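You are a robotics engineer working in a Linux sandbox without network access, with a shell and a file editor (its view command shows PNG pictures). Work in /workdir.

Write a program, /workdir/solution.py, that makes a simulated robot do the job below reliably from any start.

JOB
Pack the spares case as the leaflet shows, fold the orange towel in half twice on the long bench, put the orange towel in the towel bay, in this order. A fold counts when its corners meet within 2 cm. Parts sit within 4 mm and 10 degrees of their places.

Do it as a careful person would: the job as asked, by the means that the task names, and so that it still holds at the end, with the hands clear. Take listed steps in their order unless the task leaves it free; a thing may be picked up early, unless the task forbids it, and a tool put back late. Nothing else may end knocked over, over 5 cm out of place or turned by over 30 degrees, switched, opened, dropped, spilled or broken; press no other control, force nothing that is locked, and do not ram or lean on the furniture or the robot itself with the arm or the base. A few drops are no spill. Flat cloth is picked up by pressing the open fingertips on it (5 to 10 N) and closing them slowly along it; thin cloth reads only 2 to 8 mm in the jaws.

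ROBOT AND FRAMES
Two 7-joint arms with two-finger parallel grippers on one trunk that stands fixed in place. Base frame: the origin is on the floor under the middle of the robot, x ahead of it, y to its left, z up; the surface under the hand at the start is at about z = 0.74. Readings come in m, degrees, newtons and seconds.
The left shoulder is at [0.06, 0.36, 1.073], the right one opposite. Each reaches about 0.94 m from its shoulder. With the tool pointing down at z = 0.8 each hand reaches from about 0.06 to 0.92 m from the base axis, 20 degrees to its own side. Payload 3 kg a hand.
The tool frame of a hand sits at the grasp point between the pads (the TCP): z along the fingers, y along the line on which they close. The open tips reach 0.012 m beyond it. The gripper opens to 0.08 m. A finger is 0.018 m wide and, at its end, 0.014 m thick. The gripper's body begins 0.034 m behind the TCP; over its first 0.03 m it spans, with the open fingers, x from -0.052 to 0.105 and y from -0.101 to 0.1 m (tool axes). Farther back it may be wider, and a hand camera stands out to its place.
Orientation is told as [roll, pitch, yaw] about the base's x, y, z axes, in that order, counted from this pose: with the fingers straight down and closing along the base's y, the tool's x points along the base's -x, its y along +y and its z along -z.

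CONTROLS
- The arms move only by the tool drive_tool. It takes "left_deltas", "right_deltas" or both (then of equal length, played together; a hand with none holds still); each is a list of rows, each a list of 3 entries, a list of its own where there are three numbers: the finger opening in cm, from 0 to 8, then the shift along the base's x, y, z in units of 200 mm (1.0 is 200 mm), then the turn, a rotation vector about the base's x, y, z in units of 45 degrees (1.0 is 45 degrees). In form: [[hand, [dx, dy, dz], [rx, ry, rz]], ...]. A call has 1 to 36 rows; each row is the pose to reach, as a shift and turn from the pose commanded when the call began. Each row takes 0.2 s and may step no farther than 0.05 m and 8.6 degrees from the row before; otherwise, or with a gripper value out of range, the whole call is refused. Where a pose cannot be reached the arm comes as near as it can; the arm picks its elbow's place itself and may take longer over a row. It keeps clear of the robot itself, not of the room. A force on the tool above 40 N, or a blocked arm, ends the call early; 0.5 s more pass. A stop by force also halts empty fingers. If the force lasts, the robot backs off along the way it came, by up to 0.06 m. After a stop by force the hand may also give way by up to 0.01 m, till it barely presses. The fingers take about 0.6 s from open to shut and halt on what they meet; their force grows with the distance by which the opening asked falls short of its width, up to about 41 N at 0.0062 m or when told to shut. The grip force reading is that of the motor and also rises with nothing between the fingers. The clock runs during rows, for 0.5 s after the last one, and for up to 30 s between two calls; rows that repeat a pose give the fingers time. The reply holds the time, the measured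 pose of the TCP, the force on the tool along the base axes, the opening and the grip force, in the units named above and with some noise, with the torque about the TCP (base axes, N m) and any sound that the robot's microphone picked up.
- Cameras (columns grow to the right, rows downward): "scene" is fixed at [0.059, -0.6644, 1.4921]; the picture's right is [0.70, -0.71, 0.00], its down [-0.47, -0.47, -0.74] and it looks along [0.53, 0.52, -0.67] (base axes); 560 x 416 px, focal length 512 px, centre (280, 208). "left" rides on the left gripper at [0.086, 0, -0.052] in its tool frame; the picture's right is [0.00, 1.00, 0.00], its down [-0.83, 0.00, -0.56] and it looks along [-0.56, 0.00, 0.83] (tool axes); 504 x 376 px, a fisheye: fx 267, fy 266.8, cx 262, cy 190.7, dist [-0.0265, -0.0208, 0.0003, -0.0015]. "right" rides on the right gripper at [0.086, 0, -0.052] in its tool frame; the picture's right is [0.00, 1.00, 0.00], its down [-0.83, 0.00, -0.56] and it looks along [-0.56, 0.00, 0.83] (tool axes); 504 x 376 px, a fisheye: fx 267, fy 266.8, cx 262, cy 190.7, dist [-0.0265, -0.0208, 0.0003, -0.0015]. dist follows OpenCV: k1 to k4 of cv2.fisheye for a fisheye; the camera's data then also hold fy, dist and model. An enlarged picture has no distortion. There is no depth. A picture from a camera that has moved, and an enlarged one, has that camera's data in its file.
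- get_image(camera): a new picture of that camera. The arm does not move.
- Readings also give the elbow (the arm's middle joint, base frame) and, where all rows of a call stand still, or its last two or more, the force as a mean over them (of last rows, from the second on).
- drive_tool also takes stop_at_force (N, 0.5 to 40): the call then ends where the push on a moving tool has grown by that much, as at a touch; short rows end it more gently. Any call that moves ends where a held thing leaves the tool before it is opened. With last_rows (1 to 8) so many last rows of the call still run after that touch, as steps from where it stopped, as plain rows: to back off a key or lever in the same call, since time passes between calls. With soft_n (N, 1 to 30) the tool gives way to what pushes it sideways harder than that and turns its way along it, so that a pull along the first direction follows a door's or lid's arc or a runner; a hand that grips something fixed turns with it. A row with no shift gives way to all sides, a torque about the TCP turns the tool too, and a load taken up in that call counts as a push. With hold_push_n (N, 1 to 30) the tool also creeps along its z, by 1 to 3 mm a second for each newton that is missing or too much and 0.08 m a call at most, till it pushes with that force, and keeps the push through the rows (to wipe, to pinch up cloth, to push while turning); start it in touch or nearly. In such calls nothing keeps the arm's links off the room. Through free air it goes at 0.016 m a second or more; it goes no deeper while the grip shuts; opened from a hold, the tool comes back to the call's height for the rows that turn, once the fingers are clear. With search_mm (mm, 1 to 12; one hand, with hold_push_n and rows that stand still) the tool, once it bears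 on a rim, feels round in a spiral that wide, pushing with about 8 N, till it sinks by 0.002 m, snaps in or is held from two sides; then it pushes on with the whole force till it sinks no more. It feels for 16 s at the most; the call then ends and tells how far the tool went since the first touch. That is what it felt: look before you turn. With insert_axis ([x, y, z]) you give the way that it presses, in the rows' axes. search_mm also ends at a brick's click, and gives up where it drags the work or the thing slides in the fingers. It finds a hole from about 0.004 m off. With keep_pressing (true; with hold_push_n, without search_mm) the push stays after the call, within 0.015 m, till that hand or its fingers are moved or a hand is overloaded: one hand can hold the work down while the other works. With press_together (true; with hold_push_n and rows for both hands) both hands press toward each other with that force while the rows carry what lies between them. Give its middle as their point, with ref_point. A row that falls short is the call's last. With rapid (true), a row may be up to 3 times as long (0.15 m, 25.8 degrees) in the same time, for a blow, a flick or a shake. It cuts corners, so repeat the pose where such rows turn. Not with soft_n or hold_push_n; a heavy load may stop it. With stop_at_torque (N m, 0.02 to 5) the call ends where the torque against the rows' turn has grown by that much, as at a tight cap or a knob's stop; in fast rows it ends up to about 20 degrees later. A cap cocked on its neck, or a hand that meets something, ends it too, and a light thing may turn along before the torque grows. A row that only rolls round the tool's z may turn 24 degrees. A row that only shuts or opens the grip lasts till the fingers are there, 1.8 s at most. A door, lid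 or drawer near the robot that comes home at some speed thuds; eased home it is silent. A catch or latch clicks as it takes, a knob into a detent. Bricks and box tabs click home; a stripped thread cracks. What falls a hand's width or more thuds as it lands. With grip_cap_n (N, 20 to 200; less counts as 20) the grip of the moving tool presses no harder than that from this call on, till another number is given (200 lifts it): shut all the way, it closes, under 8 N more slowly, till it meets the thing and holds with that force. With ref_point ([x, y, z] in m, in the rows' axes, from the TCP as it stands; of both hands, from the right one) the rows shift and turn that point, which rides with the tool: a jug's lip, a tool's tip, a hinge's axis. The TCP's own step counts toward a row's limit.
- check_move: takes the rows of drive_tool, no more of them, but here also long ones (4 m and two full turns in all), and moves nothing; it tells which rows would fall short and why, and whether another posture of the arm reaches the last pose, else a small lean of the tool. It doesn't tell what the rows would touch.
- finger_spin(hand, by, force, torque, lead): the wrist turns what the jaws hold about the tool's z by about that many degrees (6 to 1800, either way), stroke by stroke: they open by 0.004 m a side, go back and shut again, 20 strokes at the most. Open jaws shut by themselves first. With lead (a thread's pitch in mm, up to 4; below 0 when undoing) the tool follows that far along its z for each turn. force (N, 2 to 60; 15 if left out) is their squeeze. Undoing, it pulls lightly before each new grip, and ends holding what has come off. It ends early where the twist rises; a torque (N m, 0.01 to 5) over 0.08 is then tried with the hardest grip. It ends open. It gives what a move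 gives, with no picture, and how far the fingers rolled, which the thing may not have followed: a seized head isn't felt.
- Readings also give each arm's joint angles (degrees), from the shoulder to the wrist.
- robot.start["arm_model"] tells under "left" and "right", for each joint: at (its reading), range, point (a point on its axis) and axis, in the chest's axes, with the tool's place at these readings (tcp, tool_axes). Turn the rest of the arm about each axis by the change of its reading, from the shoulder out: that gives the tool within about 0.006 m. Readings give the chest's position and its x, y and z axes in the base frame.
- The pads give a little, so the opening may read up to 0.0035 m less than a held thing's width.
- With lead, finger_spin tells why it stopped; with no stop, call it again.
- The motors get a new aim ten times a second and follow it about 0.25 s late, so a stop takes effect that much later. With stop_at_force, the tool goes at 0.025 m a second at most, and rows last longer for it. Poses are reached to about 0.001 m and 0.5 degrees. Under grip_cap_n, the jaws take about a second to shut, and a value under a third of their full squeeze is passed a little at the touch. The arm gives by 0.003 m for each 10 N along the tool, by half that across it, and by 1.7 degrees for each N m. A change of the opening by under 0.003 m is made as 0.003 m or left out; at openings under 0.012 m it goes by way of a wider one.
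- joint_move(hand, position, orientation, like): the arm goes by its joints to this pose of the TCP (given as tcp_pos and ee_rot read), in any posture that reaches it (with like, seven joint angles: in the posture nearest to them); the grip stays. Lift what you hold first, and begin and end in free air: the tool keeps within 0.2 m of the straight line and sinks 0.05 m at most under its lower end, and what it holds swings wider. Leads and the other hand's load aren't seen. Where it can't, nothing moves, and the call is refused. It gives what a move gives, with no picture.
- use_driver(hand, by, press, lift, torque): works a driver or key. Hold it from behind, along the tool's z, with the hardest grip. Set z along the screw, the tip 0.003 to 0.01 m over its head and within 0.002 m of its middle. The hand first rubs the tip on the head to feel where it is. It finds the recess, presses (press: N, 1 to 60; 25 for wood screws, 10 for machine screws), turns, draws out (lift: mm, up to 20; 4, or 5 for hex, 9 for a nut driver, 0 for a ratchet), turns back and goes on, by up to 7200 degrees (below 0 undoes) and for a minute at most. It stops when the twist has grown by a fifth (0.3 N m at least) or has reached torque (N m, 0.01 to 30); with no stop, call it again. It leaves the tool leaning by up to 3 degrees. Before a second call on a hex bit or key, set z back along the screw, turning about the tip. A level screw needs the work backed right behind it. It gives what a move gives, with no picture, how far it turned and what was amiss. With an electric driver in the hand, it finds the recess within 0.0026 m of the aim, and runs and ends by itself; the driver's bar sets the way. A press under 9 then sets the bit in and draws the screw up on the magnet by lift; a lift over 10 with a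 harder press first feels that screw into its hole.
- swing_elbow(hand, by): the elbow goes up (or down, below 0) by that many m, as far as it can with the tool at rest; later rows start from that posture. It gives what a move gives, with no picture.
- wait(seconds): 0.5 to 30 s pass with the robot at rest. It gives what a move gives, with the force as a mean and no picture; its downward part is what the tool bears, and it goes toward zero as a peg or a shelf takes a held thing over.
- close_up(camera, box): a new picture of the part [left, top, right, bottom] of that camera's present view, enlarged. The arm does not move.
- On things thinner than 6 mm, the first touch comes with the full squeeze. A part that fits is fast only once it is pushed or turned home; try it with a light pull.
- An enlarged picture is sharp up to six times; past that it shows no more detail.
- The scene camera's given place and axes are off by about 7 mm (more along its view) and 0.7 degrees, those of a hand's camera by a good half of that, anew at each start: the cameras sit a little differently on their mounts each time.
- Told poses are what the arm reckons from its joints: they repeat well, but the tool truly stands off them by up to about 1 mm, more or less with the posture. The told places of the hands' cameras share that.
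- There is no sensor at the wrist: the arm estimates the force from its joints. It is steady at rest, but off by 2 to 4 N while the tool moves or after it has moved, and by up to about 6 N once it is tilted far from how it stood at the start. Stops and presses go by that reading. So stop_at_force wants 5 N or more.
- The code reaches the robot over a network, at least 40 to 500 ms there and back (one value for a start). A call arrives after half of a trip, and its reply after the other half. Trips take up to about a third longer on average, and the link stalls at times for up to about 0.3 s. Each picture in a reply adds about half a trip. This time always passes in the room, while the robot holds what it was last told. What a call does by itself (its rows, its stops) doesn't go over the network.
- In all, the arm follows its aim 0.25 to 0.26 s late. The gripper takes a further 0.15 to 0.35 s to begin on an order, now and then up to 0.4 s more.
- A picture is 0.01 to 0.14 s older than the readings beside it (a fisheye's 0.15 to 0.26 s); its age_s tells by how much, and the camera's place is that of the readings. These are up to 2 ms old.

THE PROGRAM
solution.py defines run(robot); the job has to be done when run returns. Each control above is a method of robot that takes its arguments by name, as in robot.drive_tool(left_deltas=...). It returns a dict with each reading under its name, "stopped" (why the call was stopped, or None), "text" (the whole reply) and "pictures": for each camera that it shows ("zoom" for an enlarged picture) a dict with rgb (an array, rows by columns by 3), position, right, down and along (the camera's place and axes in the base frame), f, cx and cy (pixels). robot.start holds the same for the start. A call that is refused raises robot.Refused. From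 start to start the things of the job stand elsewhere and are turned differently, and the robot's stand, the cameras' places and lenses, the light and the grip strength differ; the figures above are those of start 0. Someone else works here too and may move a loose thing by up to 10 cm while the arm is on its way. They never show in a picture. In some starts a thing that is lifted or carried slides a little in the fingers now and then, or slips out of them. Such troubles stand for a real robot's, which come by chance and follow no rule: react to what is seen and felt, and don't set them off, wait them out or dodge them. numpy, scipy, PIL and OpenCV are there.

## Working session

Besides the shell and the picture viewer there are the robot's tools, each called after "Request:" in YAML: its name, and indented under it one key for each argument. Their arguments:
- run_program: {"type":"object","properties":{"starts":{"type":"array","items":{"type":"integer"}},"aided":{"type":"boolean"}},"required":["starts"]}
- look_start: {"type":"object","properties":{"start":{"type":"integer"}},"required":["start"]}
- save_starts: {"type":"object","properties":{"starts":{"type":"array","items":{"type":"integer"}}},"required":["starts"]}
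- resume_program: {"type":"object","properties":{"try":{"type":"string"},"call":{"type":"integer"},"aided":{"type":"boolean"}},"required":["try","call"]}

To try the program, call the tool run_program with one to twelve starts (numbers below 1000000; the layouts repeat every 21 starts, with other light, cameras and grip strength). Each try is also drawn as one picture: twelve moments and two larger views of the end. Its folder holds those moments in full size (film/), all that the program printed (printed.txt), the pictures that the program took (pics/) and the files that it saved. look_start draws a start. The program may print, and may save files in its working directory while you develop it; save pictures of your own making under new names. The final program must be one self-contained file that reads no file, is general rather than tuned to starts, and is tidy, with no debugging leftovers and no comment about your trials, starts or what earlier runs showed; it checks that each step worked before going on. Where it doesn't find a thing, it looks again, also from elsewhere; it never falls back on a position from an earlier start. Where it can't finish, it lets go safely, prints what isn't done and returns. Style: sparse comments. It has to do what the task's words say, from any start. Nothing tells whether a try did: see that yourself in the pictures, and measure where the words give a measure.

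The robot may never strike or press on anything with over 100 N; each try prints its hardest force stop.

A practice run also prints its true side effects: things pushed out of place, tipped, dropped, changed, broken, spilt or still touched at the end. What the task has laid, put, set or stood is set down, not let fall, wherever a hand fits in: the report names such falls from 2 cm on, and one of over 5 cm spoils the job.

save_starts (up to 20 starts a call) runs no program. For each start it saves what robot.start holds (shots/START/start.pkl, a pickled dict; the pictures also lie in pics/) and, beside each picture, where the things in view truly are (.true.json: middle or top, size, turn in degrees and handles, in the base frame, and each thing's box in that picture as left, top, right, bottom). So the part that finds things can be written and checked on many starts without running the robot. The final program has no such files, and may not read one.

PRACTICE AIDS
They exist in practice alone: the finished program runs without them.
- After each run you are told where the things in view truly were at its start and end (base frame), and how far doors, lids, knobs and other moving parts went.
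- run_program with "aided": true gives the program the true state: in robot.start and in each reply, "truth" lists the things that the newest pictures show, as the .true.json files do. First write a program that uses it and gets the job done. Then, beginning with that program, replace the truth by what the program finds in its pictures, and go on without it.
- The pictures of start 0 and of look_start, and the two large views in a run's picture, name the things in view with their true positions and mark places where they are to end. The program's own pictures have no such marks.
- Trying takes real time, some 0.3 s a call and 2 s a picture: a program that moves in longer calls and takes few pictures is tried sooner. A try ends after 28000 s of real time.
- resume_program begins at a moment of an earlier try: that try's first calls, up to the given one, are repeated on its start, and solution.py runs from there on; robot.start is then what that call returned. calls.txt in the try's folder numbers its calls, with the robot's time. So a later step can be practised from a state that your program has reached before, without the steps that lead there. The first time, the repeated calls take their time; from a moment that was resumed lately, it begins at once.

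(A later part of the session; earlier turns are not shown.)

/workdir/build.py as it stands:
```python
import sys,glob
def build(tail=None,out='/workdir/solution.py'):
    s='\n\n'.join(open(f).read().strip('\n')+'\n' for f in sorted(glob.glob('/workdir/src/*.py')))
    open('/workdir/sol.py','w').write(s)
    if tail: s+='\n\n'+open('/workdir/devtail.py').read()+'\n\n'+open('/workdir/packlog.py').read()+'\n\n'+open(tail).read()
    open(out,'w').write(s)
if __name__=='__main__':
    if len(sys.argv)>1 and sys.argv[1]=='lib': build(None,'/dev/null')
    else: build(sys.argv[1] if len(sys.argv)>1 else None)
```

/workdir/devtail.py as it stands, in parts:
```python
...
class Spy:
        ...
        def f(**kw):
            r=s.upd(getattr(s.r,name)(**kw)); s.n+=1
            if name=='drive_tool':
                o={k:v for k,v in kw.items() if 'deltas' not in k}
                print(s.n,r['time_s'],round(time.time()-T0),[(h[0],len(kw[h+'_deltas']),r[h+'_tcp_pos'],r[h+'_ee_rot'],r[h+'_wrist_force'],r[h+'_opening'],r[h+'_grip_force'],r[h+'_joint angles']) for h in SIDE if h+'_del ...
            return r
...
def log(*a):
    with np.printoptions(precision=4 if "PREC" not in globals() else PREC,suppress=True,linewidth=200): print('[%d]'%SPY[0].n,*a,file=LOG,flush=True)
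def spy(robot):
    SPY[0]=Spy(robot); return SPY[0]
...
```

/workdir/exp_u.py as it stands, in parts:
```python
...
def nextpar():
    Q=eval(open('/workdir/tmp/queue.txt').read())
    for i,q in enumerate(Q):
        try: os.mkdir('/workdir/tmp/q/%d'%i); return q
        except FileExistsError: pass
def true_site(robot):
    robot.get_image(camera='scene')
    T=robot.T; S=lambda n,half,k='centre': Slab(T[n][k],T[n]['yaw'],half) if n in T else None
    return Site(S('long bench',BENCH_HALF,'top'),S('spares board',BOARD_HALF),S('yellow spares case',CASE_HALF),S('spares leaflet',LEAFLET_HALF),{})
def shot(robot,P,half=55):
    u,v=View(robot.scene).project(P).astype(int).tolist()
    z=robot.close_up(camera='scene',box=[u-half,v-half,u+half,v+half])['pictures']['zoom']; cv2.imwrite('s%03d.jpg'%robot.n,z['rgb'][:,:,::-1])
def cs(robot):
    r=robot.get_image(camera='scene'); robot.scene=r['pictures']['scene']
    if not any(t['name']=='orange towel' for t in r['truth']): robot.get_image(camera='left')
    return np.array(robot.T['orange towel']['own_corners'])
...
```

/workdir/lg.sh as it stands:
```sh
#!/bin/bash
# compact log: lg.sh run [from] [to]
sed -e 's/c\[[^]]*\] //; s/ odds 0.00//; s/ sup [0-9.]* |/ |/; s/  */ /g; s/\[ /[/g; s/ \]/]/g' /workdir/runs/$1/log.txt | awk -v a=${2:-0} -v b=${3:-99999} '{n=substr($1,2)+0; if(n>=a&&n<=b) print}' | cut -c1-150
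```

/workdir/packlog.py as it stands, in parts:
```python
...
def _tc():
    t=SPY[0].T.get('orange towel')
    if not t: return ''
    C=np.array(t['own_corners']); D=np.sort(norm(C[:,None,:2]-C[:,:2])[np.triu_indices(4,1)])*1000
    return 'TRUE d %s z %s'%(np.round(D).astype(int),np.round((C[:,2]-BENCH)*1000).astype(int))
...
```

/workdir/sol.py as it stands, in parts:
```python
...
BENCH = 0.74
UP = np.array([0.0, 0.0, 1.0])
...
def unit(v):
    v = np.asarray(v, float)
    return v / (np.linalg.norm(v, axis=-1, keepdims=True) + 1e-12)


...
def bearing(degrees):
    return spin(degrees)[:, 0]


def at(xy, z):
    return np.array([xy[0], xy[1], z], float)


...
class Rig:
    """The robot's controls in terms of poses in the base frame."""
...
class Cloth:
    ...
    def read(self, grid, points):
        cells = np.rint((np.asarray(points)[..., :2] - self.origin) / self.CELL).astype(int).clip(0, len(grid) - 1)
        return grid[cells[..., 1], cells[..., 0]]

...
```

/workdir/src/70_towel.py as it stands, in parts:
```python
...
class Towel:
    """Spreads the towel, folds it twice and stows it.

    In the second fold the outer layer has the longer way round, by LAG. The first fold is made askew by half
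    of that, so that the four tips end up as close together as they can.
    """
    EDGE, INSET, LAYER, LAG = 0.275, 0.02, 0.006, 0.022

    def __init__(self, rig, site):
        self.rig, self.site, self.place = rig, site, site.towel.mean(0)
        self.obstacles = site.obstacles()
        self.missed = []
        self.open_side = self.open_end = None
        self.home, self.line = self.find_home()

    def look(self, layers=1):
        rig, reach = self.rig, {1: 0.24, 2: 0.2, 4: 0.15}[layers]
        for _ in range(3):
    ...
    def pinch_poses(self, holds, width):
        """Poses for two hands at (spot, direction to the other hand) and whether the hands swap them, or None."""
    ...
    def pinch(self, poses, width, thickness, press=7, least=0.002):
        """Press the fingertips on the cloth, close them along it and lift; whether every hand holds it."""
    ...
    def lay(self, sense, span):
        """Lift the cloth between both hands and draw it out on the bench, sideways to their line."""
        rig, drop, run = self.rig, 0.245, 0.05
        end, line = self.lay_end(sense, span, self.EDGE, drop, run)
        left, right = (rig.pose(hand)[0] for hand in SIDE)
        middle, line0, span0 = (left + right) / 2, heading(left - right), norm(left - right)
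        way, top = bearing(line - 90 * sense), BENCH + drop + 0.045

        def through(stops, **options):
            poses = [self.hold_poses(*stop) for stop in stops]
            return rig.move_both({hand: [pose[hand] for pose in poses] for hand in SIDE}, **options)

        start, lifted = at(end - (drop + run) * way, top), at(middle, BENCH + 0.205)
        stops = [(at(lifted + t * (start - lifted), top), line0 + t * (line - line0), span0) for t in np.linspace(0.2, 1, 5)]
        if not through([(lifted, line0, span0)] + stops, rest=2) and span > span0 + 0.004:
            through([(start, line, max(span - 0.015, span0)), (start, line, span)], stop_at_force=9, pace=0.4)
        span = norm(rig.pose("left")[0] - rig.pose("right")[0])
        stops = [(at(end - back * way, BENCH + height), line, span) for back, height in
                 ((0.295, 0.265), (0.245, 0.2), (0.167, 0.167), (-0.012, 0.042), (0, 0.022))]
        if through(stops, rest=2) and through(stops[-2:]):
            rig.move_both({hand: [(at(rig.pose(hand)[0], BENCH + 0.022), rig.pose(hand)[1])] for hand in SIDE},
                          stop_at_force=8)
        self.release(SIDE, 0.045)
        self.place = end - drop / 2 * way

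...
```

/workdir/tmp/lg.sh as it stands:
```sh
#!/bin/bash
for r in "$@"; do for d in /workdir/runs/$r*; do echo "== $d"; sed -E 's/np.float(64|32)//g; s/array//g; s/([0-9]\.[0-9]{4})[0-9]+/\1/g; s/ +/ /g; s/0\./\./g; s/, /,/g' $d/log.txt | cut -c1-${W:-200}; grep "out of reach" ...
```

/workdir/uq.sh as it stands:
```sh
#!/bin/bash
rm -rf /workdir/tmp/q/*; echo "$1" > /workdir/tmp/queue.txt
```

View /workdir/tmp/o.png

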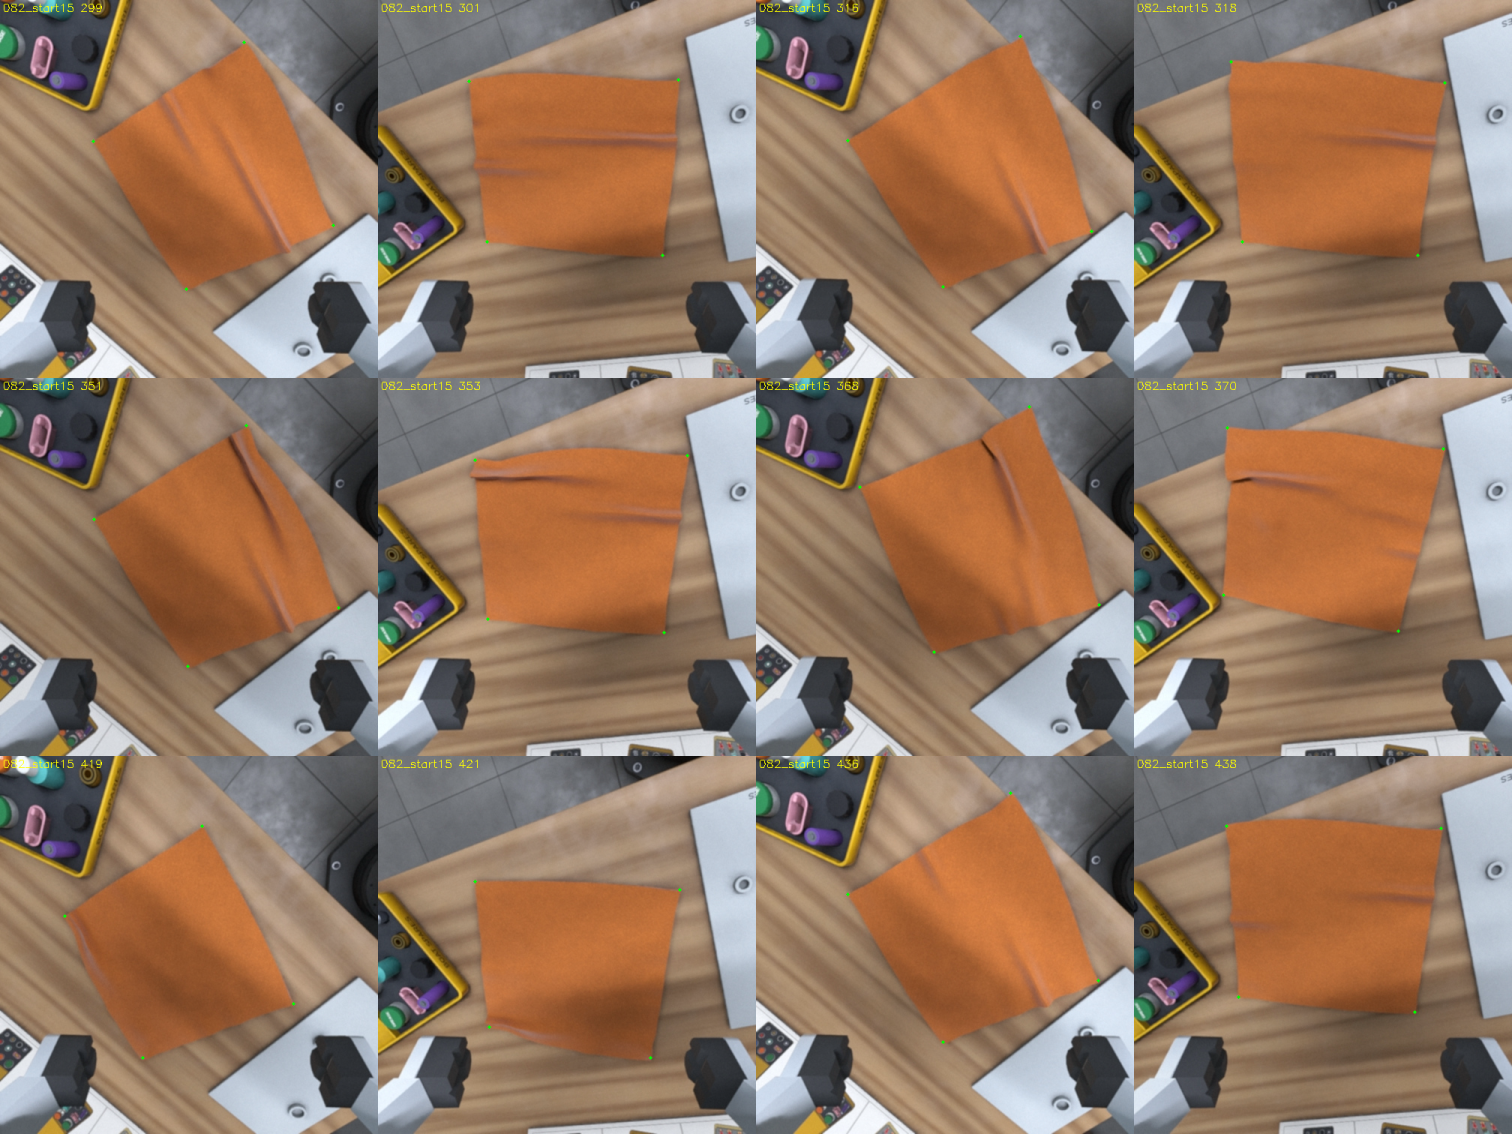

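```bash
cd /workdir && grep '^6\(7[6-9]\|8[0-2]\) ' runs/082_start4/drive.txt | cut -c1-420; ./lg.sh 082_start4 46 92; cat src/50_planning.py
```

```text
676 1637.2 1336 [('r', 12, [0.59, 0.1924, 0.7706], [-8.1, -11.1, 2.3], [0.2, 0.7, 1.1], 0.0597, 0.0, [47.8, 62.8, 1.2, 65.2, -18.8, 51.7, 58.5])] {}  
677 1641.8 1344 [('r', 18, [0.592, 0.1691, 0.7652], [-18.4, -10.4, 4.4], [-3.5, 5.1, 9.5], 0.0, 22.7, [50.2, 65.9, -1.8, 59.3, -21.0, 62.6, 57.6])] {'hold_push_n': 12}  
678 1643.3 1346 [('r', 4, [0.5923, 0.1531, 0.7864], [-8.9, -11.1, 2.2], [0.1, 0.1, 0.2], 0.0, 22.8, [46.1, 55.3, 0.3, 76.8, -19.5, 47.9, 58.1])] {}  
679 1644.4 1347 [('r', 1, [0.5916, 0.1692, 0.7706], [-8.1, -10.7, 2.5], [0.5, 0.9, -0.1], 0.0, 23.1, [46.4, 59.1, 0.9, 72.0, -18.9, 48.5, 57.7])] {}  
680 1646.8 1349 [('r', 6, [0.5917, 0.1693, 0.7707], [-8.1, -10.7, 2.5], [0.0, 0.5, 0.1], 0.0603, 0.1, [46.5, 59.1, 0.9, 72.0, -18.9, 48.5, 57.8])] {}  
681 1648.1 1350 [('r', 3, [0.5913, 0.1689, 0.9002], [-8.0, -10.7, 2.5], [-0.3, 2.4, -2.4], 0.0603, 0.0, [46.1, 46.2, 1.9, 75.4, -17.3, 57.9, 54.9])] {}  
682 1651.3 1352 [('r', 10, [0.5703, -0.0018, 1.0215], [7.6, 12.5, 50.8], [-0.3, 1.8, 0.4], 0.0801, 0.1, [21.2, 24.9, 15.4, 90.4, -2.3, 79.5, -13.3])] {}  
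[46] confirm line spool tilt 0.2 sc 0.91 con 0.78 m 0.45 odds -0.05 | err [0.8 -0.4 0.3] ttilt 0
[46] PACKED line spool t=84
[46] PLAN t=84 seal pot right cost 0.55 hold [0. 0. 40.] pitch 35 w 30.8 case [0.475 0.368 0.789] [0.482 -0.298 0.785]
[48] confirm seal pot tilt 0.6 sc 1.02 con 0.77 m 0.66 | err [1.2 -0.7 0.1] ttilt 0
[50] picked 30.3
[52] TROUBLE in place : a move was cut short (stopped in row 36 (right hand): the held thing left the tool; the commanded pose is now the measured one
[54] SEARCH seal pot
[60] find seal pot seal pot tilt 90.4 sc 0.88 con 0.82 m 0.52 odds -0.15 | err [0.8 -0.7 0.2] ttilt 90
[60] PLAN t=121 seal pot right cost 1.10 hold [10. 0. 22.] pitch 55 w 30.6 bench [0.562 -0.192 0.771] [0.371 0.103 0.762]
[62] confirm seal pot tilt 89.4 sc 0.47 con 0.53 m 0.21 odds -0.15 | err [-0. -0.3 -0.7] ttilt 90
[64] picked 30.0
[68] held seal pot tilt 0.3 | err [-0. 0.1 0.7] ttilt 0 shift(tool) [-0.4 -0.2 -0.9] swing 0.1 con 0.55
[70] lower left 3.7 [-0.8, 0.0, 1.8] stopped in row 4 (right hand): the force on the tool changed by as muc
[72] placed seal pot tilt 0.4 | err [1. -0. 0.1] ttilt 0
[72] PLAN t=155 seal pot right cost 0.02 hold [0. 0. 40.] pitch 0 w 30.8 case [0.381 0.1 0.78] [0.482 -0.298 0.785]
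[74] confirm seal pot tilt 0.3 sc 0.83 con 0.71 m 0.30 | err [1. -0.2 -0.4] ttilt 0
[76] picked 30.3
[78] TROUBLE in place : a move was cut short (stopped in row 7 (right hand): the held thing left the tool; the commanded pose is now the measured one)
[80] SEARCH seal pot
[86] find seal pot seal pot tilt 89.9 sc 0.81 con 0.77 m 0.47 odds -0.15 | err [-0.2 -0.4 0.6] ttilt 90
[86] PLAN none seal pot tilt 89.9 sc 0.81 con 0.77 m 0.47 odds -0.15 | err [-0.2 -0.4 0.6] ttilt 90
[86] SEARCH seal pot
[92] find seal pot seal pot tilt 90.6 sc 0.86 con 0.78 m 0.57 odds -0.15 | err [-0.1 -0.3 0.1] ttilt 90
[92] PLAN none seal pot tilt 90.6 sc 0.86 con 0.78 m 0.57 odds -0.15 | err [-0.1 -0.3 0.1] ttilt 90
[92] SEARCH seal pot
# ---------------------------------------------------------------- planning how to move a part

def hand_skin():
    """Points on the shut gripper, and the way each of them goes as it opens."""
    points, ways = [], []
    for k, (low, high) in enumerate(hand_boxes(0)):
        spacing = 0.006 if k < 4 else 0.011 if k in (4, 6, 7, 8) else 0.02
        grid = np.array(list(itertools.product(*[np.linspace(a, b, int((b - a) / spacing) + 2) for a, b in zip(low, high)])))
        grid = grid[(grid == high).any(1) | (grid == low)[:, :2].any(1)]
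        points.append(grid)
        ways.append(np.tile([0, 0.5 * np.sign(low[1] + high[1]) * (k < 4), 0], (len(grid), 1)))
    return np.float32(np.concatenate(points)), np.float32(np.concatenate(ways))


class Terrain:
    """The height of all that is on the bench but one part, with a narrow and with a wide margin round it."""
    CELL, CORNER, SIZE = 0.001, np.array([0.0, -1.0]), (1800, 1300)
    SKIN, WAYS = hand_skin()

    def __init__(self, site, without):
        height = np.full(self.SIZE, BENCH, np.float32)

        def paint(points):
            cells = np.int32((points[:, :2] - self.CORNER) / self.CELL)
            cv2.fillConvexPoly(height, cv2.convexHull(cells), float(points[:, 2].max()))

        paint(site.board.corners(BOARD_TOP))
        paint(site.case.corners(RIM))
        paint(site.case.world(box_corners([-0.094, -0.171, FOAM], [0.094, -0.011, FOAM])))
        paint(site.case.world(box_corners([-0.093, -0.006, FLOOR], [0.093, 0.171, FLOOR])))
        pieces = [part.world(shape.rings[i:i + 2].reshape(-1, 3)) for shape, part in site.parts.items()
                  if shape is not without for i in range(len(shape.materials))]
        part = site.parts[without]
        if len(site.towel):
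            on_top = norm((site.towel - part.centre)[:, :2]).min() < 0.03
            pieces.append(site.towel * [1, 1, 0] + (part.bottom() - 0.008 if on_top else BENCH + 0.06) * UP)
        if site.leaflet:
            pieces += [site.leaflet.world(box_corners([-0.225, -0.11 + 0.134 * t, 0], [0.225, 0.11, BENCH + 0.03 + 0.265 * t]))
                       for t in np.linspace(0, 1, 10)]
        for piece in sorted(pieces, key=lambda piece: piece[:, 2].max()):
            paint(piece)
        self.heights = np.dstack([cv2.dilate(height, cv2.getStructuringElement(cv2.MORPH_ELLIPSE, (size, size)))
                                  for size in (3, 11)])

    def headroom(self, points):
        cells = np.int32((points[..., :2] - np.float32(self.CORNER)) / self.CELL)
        under = self.heights[cells[..., 1].clip(0, self.SIZE[0] - 1), cells[..., 0].clip(0, self.SIZE[1] - 1)]
        return (points[..., 2:] - under).min(-2)

    def clearance(self, p, R, openings):
        """For stacks of poses: how far the hand could sink, with the narrow and with the wide margin."""
        points = self.SKIN + np.float32(openings).reshape(-1, 1, 1) * self.WAYS
        return self.headroom(points @ np.float32(R).transpose(0, 2, 1) + np.float32(p)[:, None])

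    def cost(self, hand, p, R, openings, lenient=False):
        """For stacks of poses that the hand comes down to: a cost, infinite where it cannot."""
        load = np.maximum(strain(hand, p, R, 0.202), strain(hand, p * [1, 1, 0] + SAFE * UP, R, 0.202))
        cost = np.where((load < 0.85 + 0.1 * lenient) & (R[:, 2, 2] < -0.3), np.maximum(load - 0.45, 0) ** 2 * 3, np.inf)
        for chunk in np.array_split(np.nonzero(cost < np.inf)[0], len(p) // 500 + 1):
            narrow, wide = self.clearance(p[chunk], R[chunk], openings[chunk]).T
            cost[chunk] += np.where(narrow > 0.0015 - 0.003 * lenient, 0.3 * ramp(wide, 0.003, 0)
                                    + 0.25 * ramp(narrow, 0.006, 0.0015) + ramp(narrow, 0.0015, -0.0015), np.inf)
        return cost


class Holds:
    """Ways to hold a shape: poses of the tool in its frame, the widths there and all over, and a cost for each."""

    def __init__(self, p, R, width, girth, cost):
        self.p, self.R, self.width, self.girth, self.cost = p, R, width, girth, cost

    def __getitem__(self, which):
        return Holds(self.p[which], self.R[which], self.width[which], self.girth[which], self.cost[which])

    def above_bench(self, shape, axes):
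        """Which holds keep the hand off the bench while the shape rests on it in some axes."""
        corners = np.concatenate([box_corners(*box) for box in hand_boxes(0.03)])
        lowest = self.p @ axes[2] + (axes[2] @ self.R @ corners.T).min(1)
        return lowest > 0.0015 - shape.depth(axes)

    def poses(self, centres, axes):
        """The tool's poses for each hold (rows) with the part in each of some poses."""
        return centres + np.einsum("mij,nj->nmi", axes, self.p), axes @ self.R[:, None]

    def costs(self, hand, terrain, centres, axes, play, lenient=False):
        p, R = self.poses(centres, axes)
        openings = np.repeat(self.girth + 2 * play, len(axes))
        return terrain.cost(hand, p.reshape(-1, 3), R.reshape(-1, 3, 3), openings, lenient).reshape(p.shape[:2])


def find_holds(shape, pitches, asides):
    """The holds at some angles to the shape's axis, with the TCP on the axis or some way back from it."""
    yaw, pitch, level, aside = np.array(list(itertools.product(
        [0] if shape.round else [0, 90], pitches, np.arange(0.008, shape.height + 0.009, 0.002) - shape.height / 2, asides))).T
    R = np.array([tool(*angles) for angles in zip(yaw, pitch)])
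    p = level[:, None] * UP - aside[:, None] * unit(R[..., 2] * [1, 1, 0])
    widths = 2 * (shape.widths[0] + shape.widths[1] * (yaw[:, None] > 0))
    girth = widths.max(1)
    x, _, z = np.moveaxis((shape.levels[:, None] * UP - p[:, None]) @ R, -1, 0)
    depth = np.min([0.009 - np.abs(x), TIP - z, z + 0.008], axis=0)
    width = (widths * (depth > -0.001)).max(1)
    touch = ramp(depth, 0.0005, 0.005) * (widths > width[:, None] - (0.007 if shape.soft else 0.0012))
    grip = np.minimum(touch.sum(1) * shape.height / len(shape.levels), 0.009)
    lever = np.abs(touch @ shape.levels) / (touch.sum(1) + 1e-6) * np.abs(np.sin(np.radians(pitch)))
    clear = hand_gaps(p, R, 0.08, shape.skin)[:, 4:].min(1) > 0.005
    grip = grip * clear * (width > 0.008) * (width > 0.5 * girth)
    slant = np.abs(pitch) * (np.abs(pitches).min() == 0)
    cost = 0.6 * (1 - grip / grip.max()) + 4 * lever + 8 * aside + 0.008 * slant + 0.3 * (yaw > 0)
    holds = Holds(p, R, width, girth, cost + 0.3 * (width < 0.75 * widths.max(1)))
    return holds[grip > (0.5 if shape.soft else 0.25) * grip.max()]


def turns(shape):
    """The turns about its axis that leave a shape as it is."""
    return np.array([spin(yaw) for yaw in range(0, 360, 15 if shape.round else 180)])


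def levelled(part):
    """The part with its y axis level, if it is round."""
    if not part.shape.round:
        return part.axes
    y = unit(np.cross(UP, part.axis)) if 3 < part.tilt() < 177 else unit(np.cross(part.axis, [1, 0, 0]))
    return np.c_[np.cross(y, part.axis), y, part.axis]


class Goals:
    """Poses in which a part may be let go, with a cost for each."""

    def __init__(self, centres, axes, cost, in_case):
        self.centres, self.axes = np.repeat(centres, len(axes), axis=0), np.tile(axes, (len(centres), 1, 1))
        self.cost, self.in_case, self.play = np.repeat(cost, len(axes)), in_case, 0.003 if in_case else 0.007

    def costs(self, hand, terrain, holds, lenient=False):
        return self.cost + holds.costs(hand, terrain, self.centres, self.axes, self.play, lenient)


def pocket_goals(site, shape):
    """In the pocket, or a little short of its floor where the fingers have no room."""
    seat, short = site.seat(shape), np.array([0, 0.003, 0.006, 0.008])
    return Goals(seat.centre + short[:, None] * UP, seat.axes @ turns(shape), 30 * short, True)


def bench_goals(site, shape, postures):
    """On free spots of the bench that the right hand reaches well."""
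    spots = site.spots(0.02)
    others = np.concatenate([site.towel] + [part.skin() for other, part in site.parts.items() if other is not shape])
    room = np.minimum(site.room(spots), norm(spots[:, None, :2] - others[::3, :2]).min(1))
    load = strain("right", spots + 0.04 * UP, np.tile(tool(45), (len(spots), 1, 1)))
    cost = 8 * np.maximum(0.075 - room, 0) + np.maximum(load - 0.4, 0) + 0.2 * norm(spots - at(site.board.centre, BENCH))
    chosen = []
    for i in np.argsort(cost):
        if room[i] > 0.035 and len(chosen) < 8 and all(norm(spots[i] - spots[k]) > 0.06 for k in chosen):
            chosen.append(i)
    axes = np.array([spin(yaw) @ R for yaw in range(0, 360, 20) for R in postures])
    return Goals(spots[chosen] + shape.depth(axes[0]) * UP, axes, cost[chosen], False)


class Move:
    """A hand, its hold on a part, its pose at the pick, and where the part is to go."""

    def __init__(self, cost, hand, hold, pose, goals, goal):
        self.cost, self.hand, self.hold, self.pose, self.goals, self.goal = cost, hand, hold, pose, goals, goal
        self.width, self.girth = hold.width[0], hold.girth[0]


def best_move(hand, terrain, part, holds, goals, shunned):
    """The cheapest way for a hand to take a part to one of some goals, or None."""
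    axes = levelled(part) @ turns(part.shape)
    p, R = holds.poses(part.centre, axes)
    picks = holds.cost[:, None] + holds.costs(hand, terrain, part.centre, axes, PLAY) + 0.4 * np.abs(R[..., 2, 1])
    for other in shunned:
        picks += 0.5 * (norm(p - other[0]) < 0.008) * (norm(R - other[1]).max(-1) < 0.4)
    best = None
    for i in np.argsort(picks.min(1))[:60]:
        if not picks[i].min() + goals.cost.min() < (best.cost if best else np.inf):
            break
        q, S = (stack[0] for stack in holds[[i]].poses(goals.centres, goals.axes))
        total = (picks[i][:, None] + goals.costs(hand, terrain, holds[[i]])
                 + 0.0005 * angle(R[i, :, None, :, 0], S[:, :, 0]))
        j, k = np.unravel_index(total.argmin(), total.shape)
        if total[j, k] < (best.cost if best else np.inf):
            best = Move(total[j, k], hand, holds[[i]], (p[i, j], R[i, j]), goals, (q[k], S[k]))
    return best


def plan_move(site, terrain, part, shunned):
    """Into the pocket if one move does it; else upright on the bench; else lying there, ready to be set upright."""
    shape, tilt = part.shape, part.tilt()
    standing, lying = [np.eye(3)], [lean(side) @ spin(0 if shape.round else 90) for side in (90, -90)]

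    def holds_for(postures, pitches, asides):
        holds = find_holds(shape, pitches, asides)
        return holds[np.any([holds.above_bench(shape, axes) for axes in postures], axis=0)]

    def options():
        righting = holds_for(standing, (55, 62, 70, -35, -40), np.arange(0, 0.0115, 0.0016))
        if tilt < 50:
            yield 0, ["right"], holds_for(standing, (0, 12, -12, 24, -24, 35), [0]), pocket_goals(site, shape)
            yield 1, SIDE, holds_for(standing, (0, 15, -15, 30, -30, 45), [0]), bench_goals(site, shape, standing)
            return
        if tilt < 125:
            yield 0, SIDE, righting, bench_goals(site, shape, standing)
        goals = bench_goals(site, shape, lying)
        ready = righting[np.any([righting.above_bench(shape, axes) for axes in lying], axis=0)]
        ready = ready[np.argsort(ready.cost)[:16]]
        goals.cost += np.min([ready.costs(hand, terrain, goals.centres, goals.axes, PLAY) for hand in SIDE], axis=(0, 1))
        pitches = (90, -90, 75, -75, 105, -105) if tilt < 125 else (145, 140, -125, -120)
        yield 1.5, SIDE, holds_for(lying, pitches, np.arange(0, 0.009, 0.002)), goals

    best, least = None, np.inf
    for penalty, hands, holds, goals in options():
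        for move in filter(None, [best_move(hand, terrain, part, holds, goals, shunned) for hand in hands]):
            if move.cost + penalty < least:
                best, least = move, move.cost + penalty
        if least < 1.25:
            break
    return best
```

```bash
cd /workdir && ./lg.sh 082_start4 290 333; grep '^\(29[5-9]\|30[0-6]\) ' runs/082_start4/drive.txt | cut -c1-260; ./lg.sh 082_start15 71 112; sed -n 1,75p src/20_shapes.py
```

```text
[290] confirm valve stopper tilt 0.2 sc 0.46 con 0.50 m 0.04 odds -0.05 | err [0.1 -1.2 0.8] ttilt 0
[290] PACKED valve stopper t=658
[290] PLAN t=658 inflator nipple right cost 1.00 hold [0. 0. 30.] pitch 35 w 15.4 case [0.544 0.355 0.778] [0.538 -0.409 0.781]
[292] confirm inflator nipple tilt 0.1 sc 0.61 con 0.41 m 0.49 | err [0.7 -1. 0.6] ttilt 0
[294] picked 15.0
[299] held inflator nipple tilt 10.7 | err [-1.1 1.4 0.8] ttilt 2 shift(tool) [2.1 -0. 1.9] swing 10.6 con 0.46
[300] case sup 1.00 shift [0.4 -0.2] -0.02 [0.7 -2.8]
[302] lower left 11.3 [2.2, 0.0, -1.0] stopped in row 4 (right hand): the force on the tool changed by as muc
[303] FEEL left 1.1 [-2.8 2.7 1.1] [1.4, 0.2, 2.4] stopped in row 3 (right hand): it sank and bears again, or is held from two sides; the commanded po
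[305] placed inflator nipple tilt 0.0 | err [3.4 -5.7 0.5] ttilt 26
[306] confirm inflator nipple tilt 0.0 sc 0.18 con -0.00 m 0.59 odds -0.05 | err [3.4 -4.4 0.3] ttilt 26
[306] find inflator nipple inflator nipple tilt 167.3 sc 0.43 con 0.42 m 0.40 odds -0.15 | err [-2.2 2.6 12.4] ttilt 26
[306] PLAN none inflator nipple tilt 167.3 sc 0.43 con 0.42 m 0.40 odds -0.15 | err [-2.2 2.6 12.4] ttilt 26
[306] SEARCH inflator nipple
[312] find seal pot seal pot tilt 90.4 sc 0.58 con 0.63 m 0.26 odds -0.15 | err [0.4 1.6 -1.5] ttilt 90
[312] find inflator nipple inflator nipple tilt 92.9 sc 0.40 con 0.18 m 0.94 odds -0.15 | err [-80.3 108.3 -4.6] ttilt 26
[312] PLAN none inflator nipple tilt 92.9 sc 0.40 con 0.18 m 0.94 odds -0.15 | err [-80.3 108.3 -4.6] ttilt 26
[312] SEARCH inflator nipple
[318] find inflator nipple inflator nipple tilt 26.4 sc 0.58 con 0.61 m 0.28 odds -0.15 | err [1.2 -1.3 1.] ttilt 26
[318] PLAN t=731 inflator nipple right cost 0.56 hold [0. 0. 44.] pitch 24 w 8.8 case [0.533 -0.395 0.787] [0.538 -0.409 0.789]
[320] confirm inflator nipple tilt 26.8 sc 0.62 con 0.61 m 0.40 odds -0.15 | err [-0.3 1.7 4.5] ttilt 26
[322] picked 8.1
[326] held inflator nipple tilt 0.3 | err [-0.3 0.4 3.5] ttilt 1 shift(tool) [-0.4 0.1 1.2] swing 0.1 con 0.33
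[327] case sup 0.93 shift [0.2 -0.3] 0.01 [0.9 -2.1]
[329] lower left 4.0 [-0.3, -1.3, -0.3] stopped in row 4 (right hand): the force on the tool changed by as muc
[330] FEEL left 0.9 [1.7 0.2 0.9] [-3.0, 0.2, 4.7] None ['the right tool went since the first touch: [0.0014, -0.0001, -0.0028]']
[332] placed inflator nipple tilt 0.0 | err [0.6 -1. 0.5] ttilt 0
[333] confirm inflator nipple tilt 0.1 sc 0.58 con 0.47 m 0.40 odds -0.05 | err [1.1 -0.8 0.7] ttilt 0
[333] PACKED inflator nipple t=775
[333] PLAN t=775 torch battery right cost 0.22 hold [0. 0. 50.] pitch -24 w 18.0 case [0.395 0.378 0.798] [0.403 -0.396 0.795]
295 672.8 515 [('r', 4, [0.5459, 0.3557, 0.863], [0.5, 34.9, -119.7], [-1.2, -2.4, -1.1], 0.015, 28.8, [30.4, 72.2, 42.3, 60.1, -60.4, 29.1, -158.3])] {}  
296 680.8 521 [('r', 36, [0.5388, -0.3684, 0.8641], [11.8, 31.9, -31.5], [1.6, 0.4, -0.9], 0.015, 29.2, [-41.4, 24.2, 33.5, 124.0, 11.9, 60.6, 19.3])] {}  
297 682.1 522 [('r', 3, [0.5383, -0.408, 0.8637], [0.0, 35.1, -50.6], [0.6, -0.8, -2.8], 0.015, 28.9, [-40.3, 25.3, 28.3, 120.4, 10.6, 65.4, 32.3])] {}  
298 686.5 525 [('r', 18, [0.5383, -0.4084, 0.7934], [0.0, 35.1, -50.5], [0.0, 0.6, 0.0], 0.015, 29.4, [-37.6, 34.2, 25.3, 119.4, 8.0, 58.0, 31.8])] {'stop_at_force': 8}  
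301 689.4 529 [('r', 8, [0.5383, -0.4092, 0.7877], [-0.2, 24.4, -50.7], [1.6, -1.9, -1.4], 0.015, 29.1, [-34.5, 29.9, 23.6, 126.3, 4.7, 45.5, 35.1])] {'stop_at_force': 6} stopped in row 6 (right hand): the force on the tool changed by as much as was asked; the
302 691.0 530 [('r', 6, [0.5383, -0.4092, 0.7876], [-0.2, 24.4, -50.7], [2.2, 0.0, -1.0], 0.015, 28.8, [-34.4, 29.9, 23.5, 126.3, 4.8, 45.5, 35.0])] {'stop_at_force': 6} stopped in row 4 (right hand): the force on the tool changed by as much as was asked; the 
303 696.8 537 [('r', 3, [0.5359, -0.4064, 0.7774], [-0.1, 24.5, -50.2], [1.4, 0.2, 2.4], 0.015, 29.2, [-33.7, 31.1, 23.0, 126.4, 4.6, 44.2, 34.7])] {'hold_push_n': 6, 'search_mm': 4, 'insert_axis': [0, 0, -1]} stopped in row 3 (right hand): it sank and bears a
304 698.4 538 [('r', 2, [0.5359, -0.4063, 0.7774], [-0.1, 24.5, -50.2], [1.2, -0.6, 1.7], 0.0219, 0.1, [-33.7, 31.1, 23.0, 126.5, 4.6, 44.2, 34.7])] {}  
305 699.9 539 [('r', 4, [0.5358, -0.4065, 0.8419], [-0.1, 24.4, -50.2], [0.8, 0.2, -0.9], 0.0219, 0.1, [-35.2, 21.9, 25.0, 127.8, 8.0, 51.5, 33.9])] {}  
[71] confirm seal pot tilt 0.1 sc 0.81 con 0.72 m 0.40 odds -0.05 | err [-0.4 -0.3 1.1] ttilt 0
[71] PACKED seal pot t=124
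[71] PLAN t=124 grease pot right cost 0.58 hold [0. 0. 34.] pitch -24 w 38.8 case [0.259 0.137 0.779] [0.849 -0.205 0.785]
[73] confirm grease pot tilt 15.3 sc 1.01 con 0.73 m 0.86 odds -0.06 | err [-0.9 -0.3 -0.7] ttilt 16
[75] picked 38.2
[79] held grease pot tilt 0.3 | err [0.6 0.9 0.3] ttilt 1 shift(tool) [0.6 -0.1 -0.7] swing 0.5 con 0.75
[80] case sup 0.21 shift [0.3 1.2] -0.03 [-0.8 2.2]
[80] TROUBLE in place : the case has moved
[91] case sup 0.63 shift [0.6 -0.8] -0.02 [-0.5 0.2]
[91] SEARCH grease pot
[98] find grease pot grease pot tilt 17.3 sc 1.02 con 0.81 m 0.68 odds -0.06 | err [-0.5 -0.3 0.9] ttilt 16
[98] confirm mouthpiece tilt 0.0 sc 1.12 con 0.67 m 1.13 | err [-1.5 -0.8 0.7] ttilt 0
[98] confirm valve stopper tilt 0.2 sc 0.95 con 0.70 m 0.62 | err [-0.6 -0.7 -0.] ttilt 0
[98] confirm inflator nipple tilt 0.2 sc 0.40 con 0.40 m 0.02 | err [-0.3 -0.6 0.2] ttilt 0
[98] PLAN t=188 grease pot right cost 0.69 hold [0. 0. 34.] pitch -24 w 38.8 case [0.26 0.136 0.778] [0.85 -0.206 0.787]
[101] confirm grease pot tilt 14.8 sc 1.03 con 0.76 m 0.85 odds -0.06 | err [-0.6 -1.2 0.1] ttilt 16
[103] picked 38.2
[107] held grease pot tilt 0.7 | err [1.3 0.9 0.2] ttilt 1 shift(tool) [0.4 0.3 -1.] swing 0.6 con 0.72
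[108] case sup 0.24 shift [-0.1 1.7] -0.03 [-0.6 1.9]
[111] placed grease pot tilt 0.0 | err [1. 0.9 0.] ttilt 0
[112] confirm grease pot tilt 0.2 sc 0.72 con 0.64 m 0.34 odds -0.05 | err [0.4 -0.2 -0.2] ttilt 0
[112] PACKED grease pot t=224
[112] PLAN t=224 mouthpiece right cost 0.34 hold [0. 0. 32.] pitch -12 w 23.0 case [0.341 0.109 0.78] [0.799 -0.182 0.777]
# ---------------------------------------------------------------- the parts

MATERIALS = ["blue", "orange", "green", "pink", "red", "teal", "brass", "purple", "black", "white", "steel", "hole"]
TWO_FACED = "brass", "purple"


class Shape:
    """A part turned from a profile of (height, radius, stretch along x, material up to the next row), in mm."""

    def __init__(self, name, pocket, key, profile):
        self.name = name
        self.pocket = np.array(pocket) / 1000
        self.key = key
        self.materials = [row[3] for row in profile[:-1]]
        self.z, self.r, self.stretch = np.array([row[:3] for row in profile], float).T / 1000
        self.height = self.z.max()
        self.z -= self.height / 2
        self.radius = (self.r + self.stretch).max()
        self.round = not self.stretch.any()
        self.soft = key == "pink"
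        self.rings = np.array([self.ring(i, np.radians(np.arange(7.5, 360, 15))) for i in range(len(self.z))])
        self.levels = np.linspace(-self.height / 2, self.height / 2, 140)
        rising = self.z + 1e-9 * np.arange(len(self.z))
        self.widths = [np.interp(self.levels.clip(rising[0] + 1e-5, rising[-1] - 1e-5), rising, w)
                       for w in (self.r, self.stretch)]
        self.skin = np.concatenate([self.level_ring(z) for z in np.linspace(-0.5, 0.5, int(self.height / 0.006) + 2)
                                    * self.height] + [self.rings[self.r.argmax(), ::2], [[0, 0, self.height / 2]]])
        self.dots, self.normals, self.kinds = self.surface()

    def ring(self, i, t):
        c = np.cos(t)
        return np.c_[np.sign(c) * self.stretch[i] + self.r[i] * c, self.r[i] * np.sin(t), np.full(len(t), self.z[i])]

    def width_at(self, z):
        return [np.interp(z, self.levels, w) for w in self.widths]

    def depth(self, axes):
        """How far the shape reaches below its middle in some axes."""
        return -(self.rings.reshape(-1, 3) @ axes[2]).min()

    def level_ring(self, z):
        r, stretch = self.width_at(z)
        t = np.radians(np.arange(15, 360, 30))
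        return np.c_[np.sign(np.cos(t)) * stretch + r * np.cos(t), r * np.sin(t), np.full(len(t), z)]

    def holds(self, points, margin=0.0):
        r, stretch = self.width_at(points[..., 2])
        off = np.hypot(np.maximum(np.abs(points[..., 0]) - stretch, 0), points[..., 1])
        return (np.abs(points[..., 2]) < self.height / 2 + margin) & (off < r + margin)

    def facing(self, i, t, eye):
        """Positive where the band above row i faces the eye."""
        dz, dr, ds = (w[i + 1] - w[i] for w in (self.z, self.r, self.stretch))
        normals = np.c_[np.cos(t) * dz, np.sin(t) * dz, -dr - np.abs(np.cos(t)) * ds]
        return np.sum(unit(normals) * unit(eye - self.ring(i, t)), 1)

    def outline(self, eye):
        """Points and tangents of the edges that show from an eye, all in the part's own frame."""
        points, tangents = [], []
        fine = np.radians(np.arange(1.0, 362, 2))
        for i, material in enumerate(self.materials):
            if material == "lug":
                break
            length = self.z[i + 1] - self.z[i]
            if length > 0.002:
                front = self.facing(i, fine, eye) > 0
                t = fine[:-1][front[1:] != front[:-1]] + np.radians(1)
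                count = int(length / 0.0015)
                for a, b in zip(self.ring(i, t), self.ring(i + 1, t)):
                    points.append(a + (b - a) * (np.arange(count)[:, None] + 0.5) / count)
                    tangents.append(np.tile(unit(b - a), (count, 1)))
        for i in range(1, len(self.materials)):
            below, above = self.materials[i - 1:i + 1]
            if below == "lug":
                break
```

```bash
cd /workdir && sed -n '/^def fit_held/,/^def [a-z_]*(/p' src/40_finding.py; cat src/10_edges.py | sed -n '/^def snap/,$p'; grep -h ' held ' runs/0[5-8]*/log.txt | sed -e 's/c\[[^]]*\] //; s/  */ /g' | awk '{print}' | grep -v 'swing [0-2]\.' | cut -c1-150 | tail -40; grep -h ' held ' runs/0[5-8]*/log.txt | wc -l
```

```text
def fit_held(part, view, squeeze):
    """Fit a part between the jaws, where it may have slid or swung; None if it is not there."""
    p, R = view.tool
    scale = 1 - (1 - squeeze) * np.abs(R[:, 1] @ part.axes).round()
    part = Part(part.shape, part.centre, part.axes * scale)
    trace_edges(view, view.focal[0] / norm(part.centre - view.eye))
    level = np.cross(R[:, 1], UP)
    shifts = np.array([x * level - z * UP for x in np.arange(-0.006, 0.0061, 0.001) for z in np.arange(-0.004, 0.02, 0.0008)])
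    options = []
    for degrees in range(-40, 41, 8):
        swung = part.carried((p, R), (p, turn(np.radians(degrees) * R[:, 1]) @ R))
        score = contour(swung, [view], shifts) - 0.003 * abs(degrees) - 5 * norm(shifts) - 25 * np.abs(shifts @ level)
        options.append((score.max(), swung.moved(np.r_[shifts[score.argmax()], 0, 0, 0])))

    def refine(start, give):
        def gripped(found):
            shift = found.world(part.local(p)) - p
            return np.r_[(found.centre - p) @ R[:, 1] / 0.0005, R[:, 1] @ (found.axes - part.axes) / 0.015,
                         shift @ level / (0.0004 + 0.0015 * (R[:, 2] @ level) ** 2) / give ** 0.25,
                         shift[2] / 0.002 / give, (found.axis - part.axis) / 0.012 / give]

        found = snap_part(start, [view], [0.003, 0.002, 0.0015, 0.001, 0.0007], gripped)
        found.contour = contour(found, [view])[0]
        return found

    stayed = refine(part, 1)
    starts = [stayed] + [start for _, start in sorted(options, key=lambda option: -option[0])[:2]]
    found = max((refine(start, 16) for start in starts), key=lambda found: found.contour)
    if norm(stayed.skin() - part.skin()).max() < 0.0025 and stayed.contour > found.contour - 0.12:
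        found = stayed
    return Part(part.shape, found.centre, found.axes / scale) if found.contour > 0.25 else None


def masked(view, parts, target=None):
def snap(x, views, outline, project, reaches, prior, feature=None):
    """Refine parameters until a model's outline lies on the pictures' edges.

    outline(x, view) gives model points and their tangents, project(x, view, points) their pixels, and prior(x)
    residuals in standard deviations. Reaches are in m. Also returns, per view, the share of the outline
    that found its edge and the number of points in sight.
    """
    x = np.array(x, float)
    support = []
    for reach in reaches:
        matches = []
        for view in views:
            points, tangents, distance = outline(x, view)
            pixels = project(x, view, points)
            seen = view.sees(pixels, 4)
            if seen.sum() < 4:
                continue
            points, pixels = points[seen], pixels[seen]
            normals = unit(project(x, view, points + 1e-4 * tangents[seen]) - pixels)[:, ::-1] * [1, -1]
            scale = view.focal[0] / distance
            image = feature(view) if feature else view.colour()
            gap, clear = find_edges(view, image, pixels, normals, reach * scale, feature is not None)
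            matches.append((view, points, normals, np.sum(pixels * normals, 1) + gap, clear,
                            max(reach * scale / 3, 1.0), max(0.0007 * scale, 1.3)))
        if not matches:
            return x, []

        def residuals(x):
            return np.concatenate([(np.sum(project(x, view, points) * normals, 1) - goal) / soft
                                   for view, points, normals, goal, _, soft, _ in matches])

        clear = np.concatenate([match[4] for match in matches])
        for _ in range(3):
            r, p = residuals(x), prior(x)
            steps = np.eye(len(x)) * 1e-5
            J = np.array([residuals(x + e) - r for e in steps]).T / 1e-5
            P = np.array([prior(x + e) - p for e in steps]).T / 1e-5
            w = 0.3 * clear / (1 + r ** 2) ** 1.5
            x -= np.linalg.solve(J.T @ (J * w[:, None]) + P.T @ P + 1e-3 * np.eye(len(x)), J.T @ (w * r) + P.T @ p)
        support = [(np.mean(clear * (np.abs(np.sum(project(x, view, points) * normals, 1) - goal) < near)), len(goal))
                   for view, points, normals, goal, clear, _, near in matches]
    return x, support


def mean_support(support):
    return sum(share * count for share, count in support) / max(sum(count for _, count in support), 1)


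def rounded_box(half_x, half_y, radius, spacing):
    """Points and tangents, anticlockwise, round a rectangle with rounded corners."""
    points, tangents = [], []
    for k, corner in enumerate(np.array([[1, 1], [-1, 1], [-1, -1], [1, -1]]) * [half_x - radius, half_y - radius]):
        count = max(int(1.57 * radius / spacing), 2)
        t = (k + (np.arange(count) + 0.5) / count) * np.pi / 2
        points += list(corner + radius * np.c_[np.cos(t), np.sin(t)])
        tangents += list(np.c_[-np.sin(t), np.cos(t)])
        out, along = bearing(90 * k + 90)[:2], bearing(90 * k + 180)[:2]
        length = 2 * ((half_y if k % 2 else half_x) - radius)
        count = int(length / spacing)
        points += [corner + radius * out + along * length * (i + 0.5) / count for i in range(count)]
        tangents += [along] * count
    return np.pad(points, ((0, 0), (0, 1))), np.pad(tangents, ((0, 0), (0, 1)))
[210] held marker beacon tilt 5.4 sup 0.93 | err [-2.4 -0.4 1.8] ttilt 0 shift(tool) [ 2.1 0.4 -0.5] swing 5.5 con -1.00
[257] held defog bottle tilt 6.1 sup 0.76 | err [-0.8 -0.3 -0.6] ttilt 8 shift(tool) [0.9 0.3 2.8] swing 5.6 con -1.00
[276] held defog bottle tilt 6.8 sup 0.68 | err [-1.1 -1.3 2.7] ttilt 7 shift(tool) [1.2 0.1 1.3] swing 6.8 con -1.00
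[280] held defog bottle tilt 3.3 sup 0.61 | err [-2.5 -1. 1.2] ttilt 1 shift(tool) [0.5 0.2 0.9] swing 3.4 con -1.00
[350] held valve insert tilt 4.4 sup 0.61 | err [-0.7 2.4 -2. ] ttilt 15 shift(tool) [ 1.7 0.2 -0.2] swing 5.1 con -1.00
[191] held None
[41] held seal pot tilt 2.6 sup 0.94 | err [ 0.3 0.6 -3.1] ttilt 1 shift(tool) [-4.3 -0.6 1.4] swing 3.0 con 0.73
[67] held mouthpiece tilt 6.0 sup 0.70 | err [-0.1 -1.1 2.8] ttilt 2 shift(tool) [ 0.6 -0. -1.2] swing 6.3 con 0.39
[97] held mouthpiece tilt 17.7 sup 0.66 | err [ 1.6 1.3 -2.6] ttilt 9 shift(tool) [-2.7 -0.1 5.6] swing 17.9 con 0.38
[136] held defog bottle tilt 5.5 sup 0.89 | err [0.1 0. 6.4] ttilt 1 shift(tool) [ 3.4 -0.1 0.3] swing 5.5 con 0.70
[213] held torch battery tilt 81.6 sup 0.83 | err [-2.9 1.4 4.2] ttilt 94 shift(tool) [ 0.4 0.5 -1.5] swing 8.3 con 0.54
[228] held inflator nipple tilt 10.5 sup 0.70 | err [ 1.4 -1. -12.7] ttilt 0 shift(tool) [-9.7 0.2 7. ] swing 10.4 con 0.36
[256] held torch battery tilt 3.2 sup 0.95 | err [3.2 1. 1.4] ttilt 3 shift(tool) [3.1 0.1 1.2] swing 3.1 con 0.63
[123] FEEL left 0.2 [-4.2 0.6 0.2] [0.1, 1.2, -1.0] stopped in row 3 (right hand): it sank and bears again, or is held from two sides; the commanded p
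[264] FEEL left 0.0 [ 1.6 -3.6 0. ] [1.0, 0.6, -0.5] stopped in row 3 (right hand): it sank and bears again, or is held from two sides; the commanded 
[54] held seal pot tilt 3.6 sup 0.00 | err [-0.1 1.4 -2.6] ttilt 1 shift(tool) [-2.2 -0.8 0.1] swing 3.2 con 0.73
[70] FEEL left -2.6 [-0.9 -0.6 -2.6] [-2.3, 1.6, 1.0] stopped in row 3 (right hand): it sank and bears again, or is held from two sides; the commanded
[166] held None
[239] FEEL left 0.6 [ 0.9 -2.4 0.6] [0.6, 0.3, 0.9] stopped in row 3 (right hand): it sank and bears again, or is held from two sides; the commanded p
[72] FEEL left 0.8 [-0.7 0.2 0.8] [0.6, -1.5, -0.8] stopped in row 3 (right hand): it sank and bears again, or is held from two sides; the commanded p
[94] TROUBLE in place : a move was cut short (stopped in row 15 (right hand): the held thing left the tool; the commanded pose is now the measured one
[114] FEEL left 3.0 [-1.8 -2.5 3. ] [0.4, -1.3, 1.7] stopped in row 3 (right hand): it sank and bears again, or is held from two sides; the commanded 
[120] FEEL left -0.1 [-2.3 -1.1 -0.1] [0.6, -0.8, -0.8] stopped in row 3 (right hand): it sank and bears again, or is held from two sides; the command
[272] FEEL left 1.5 [-0.1 -2.4 1.5] [-1.5, 0.2, 0.1] stopped in row 3 (right hand): it sank and bears again, or is held from two sides; the commanded 
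[52] TROUBLE in place : a move was cut short (stopped in row 36 (right hand): the held thing left the tool; the commanded pose is now the measured one
[78] TROUBLE in place : a move was cut short (stopped in row 7 (right hand): the held thing left the tool; the commanded pose is now the measured one)
[299] held inflator nipple tilt 10.7 sup 0.00 | err [-1.1 1.4 0.8] ttilt 2 shift(tool) [ 2.1 -0. 1.9] swing 10.6 con 0.46
[303] FEEL left 1.1 [-2.8 2.7 1.1] [1.4, 0.2, 2.4] stopped in row 3 (right hand): it sank and bears again, or is held from two sides; the commanded po
161
```

```bash
cd /workdir && python3 - <<'E'
p='src/70_towel.py'; s=open(p).read()
s=s.replace('''        stops = [(at(end - back * way, BENCH + height), line, span) for back, height in
                 ((0.295, 0.265), (0.245, 0.2), (0.167, 0.167), (-0.012, 0.042), (0, 0.022))]
        if through(stops, rest=2) and through(stops[-2:]):
''','''        stops = [(at(end - back * way, BENCH + height), line, span) for back, height in self.TRAIL]
        if through(stops, rest=2) and through(stops[-3:]):
''')
s=s.replace('''    EDGE, INSET, LAYER, LAG = 0.275, 0.02, 0.006, 0.022
''','''    EDGE, INSET, LAYER, LAG = 0.275, 0.02, 0.006, 0.022
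    # How far back and how high the hands go to lay the towel. A step back on landing keeps the held hem from tucking under.
    TRAIL = (0.295, 0.265), (0.245, 0.2), (0.18, 0.167), (0.018, 0.042), (0.03, 0.022), (0, 0.021)
''')
open(p,'w').write(s)
E
cat > exp_l1.py <<'E'
exec(open('/workdir/exp_u.py').read().split('class Strip')[0])
def run(robot):
    robot=spy(robot); rig=Rig(robot); site=true_site(robot); site.towel=np.zeros((1,3)); tw=Towel(rig,site)
    ends=[]; f=tw.lay_end; tw.lay_end=lambda *a: (ends.append(f(*a)),ends[-1])[1]
    T=Towel.TRAIL
    for near,tail in nextpar():
        tw.TRAIL=T[:3]+tuple((a/1000,b/1000) for a,b in tail)
        C=cs(robot); o=np.argsort(C[:,0]*(1 if near else -1)); a,b=C[o[:2]]
        if np.cross(b-a,C.mean(0)-a)[2]<0: a,b=b,a
        w=unit((b-a)*[1,1,0]); n=np.cross(UP,w)
        holds=[(at(a+.02*w+.03*n,BENCH),w),(at(b-.02*w+.03*n,BENCH),-w)]
        plan=tw.pinch_poses(holds,.04)
        if not plan: log('no plan'); continue
        poses,swap=plan
        if tw.pinch(poses,.04,.008): tw.lay(-swap,.235)
        C=cs(robot); e,line=ends[-1]; way=bearing(line+90*swap); F=np.array([way,np.cross(UP,way),UP]).T
        log(near,tail,_tc(),'corners',((C[o]-e)@F*1000).round()[:,:2].tolist(),'centre',((np.array(robot.T['orange towel']['centre'])-e)@F*1000).round())
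        shot(robot,np.array(robot.T['orange towel']['centre']),110)
E
./uq.sh "[[(1,[(18,42),(30,22),(0,21)]),(0,[(18,42),(30,22),(0,21)]),(1,[(30,45),(45,22),(0,20)]),(0,[(60,50),(25,24),(0,20)]),(1,[(60,50),(25,24),(0,20)]),(0,[(30,45),(45,22),(0,20)])]]"; python3 build.py exp_l1.py
```

```text
(no output)
```

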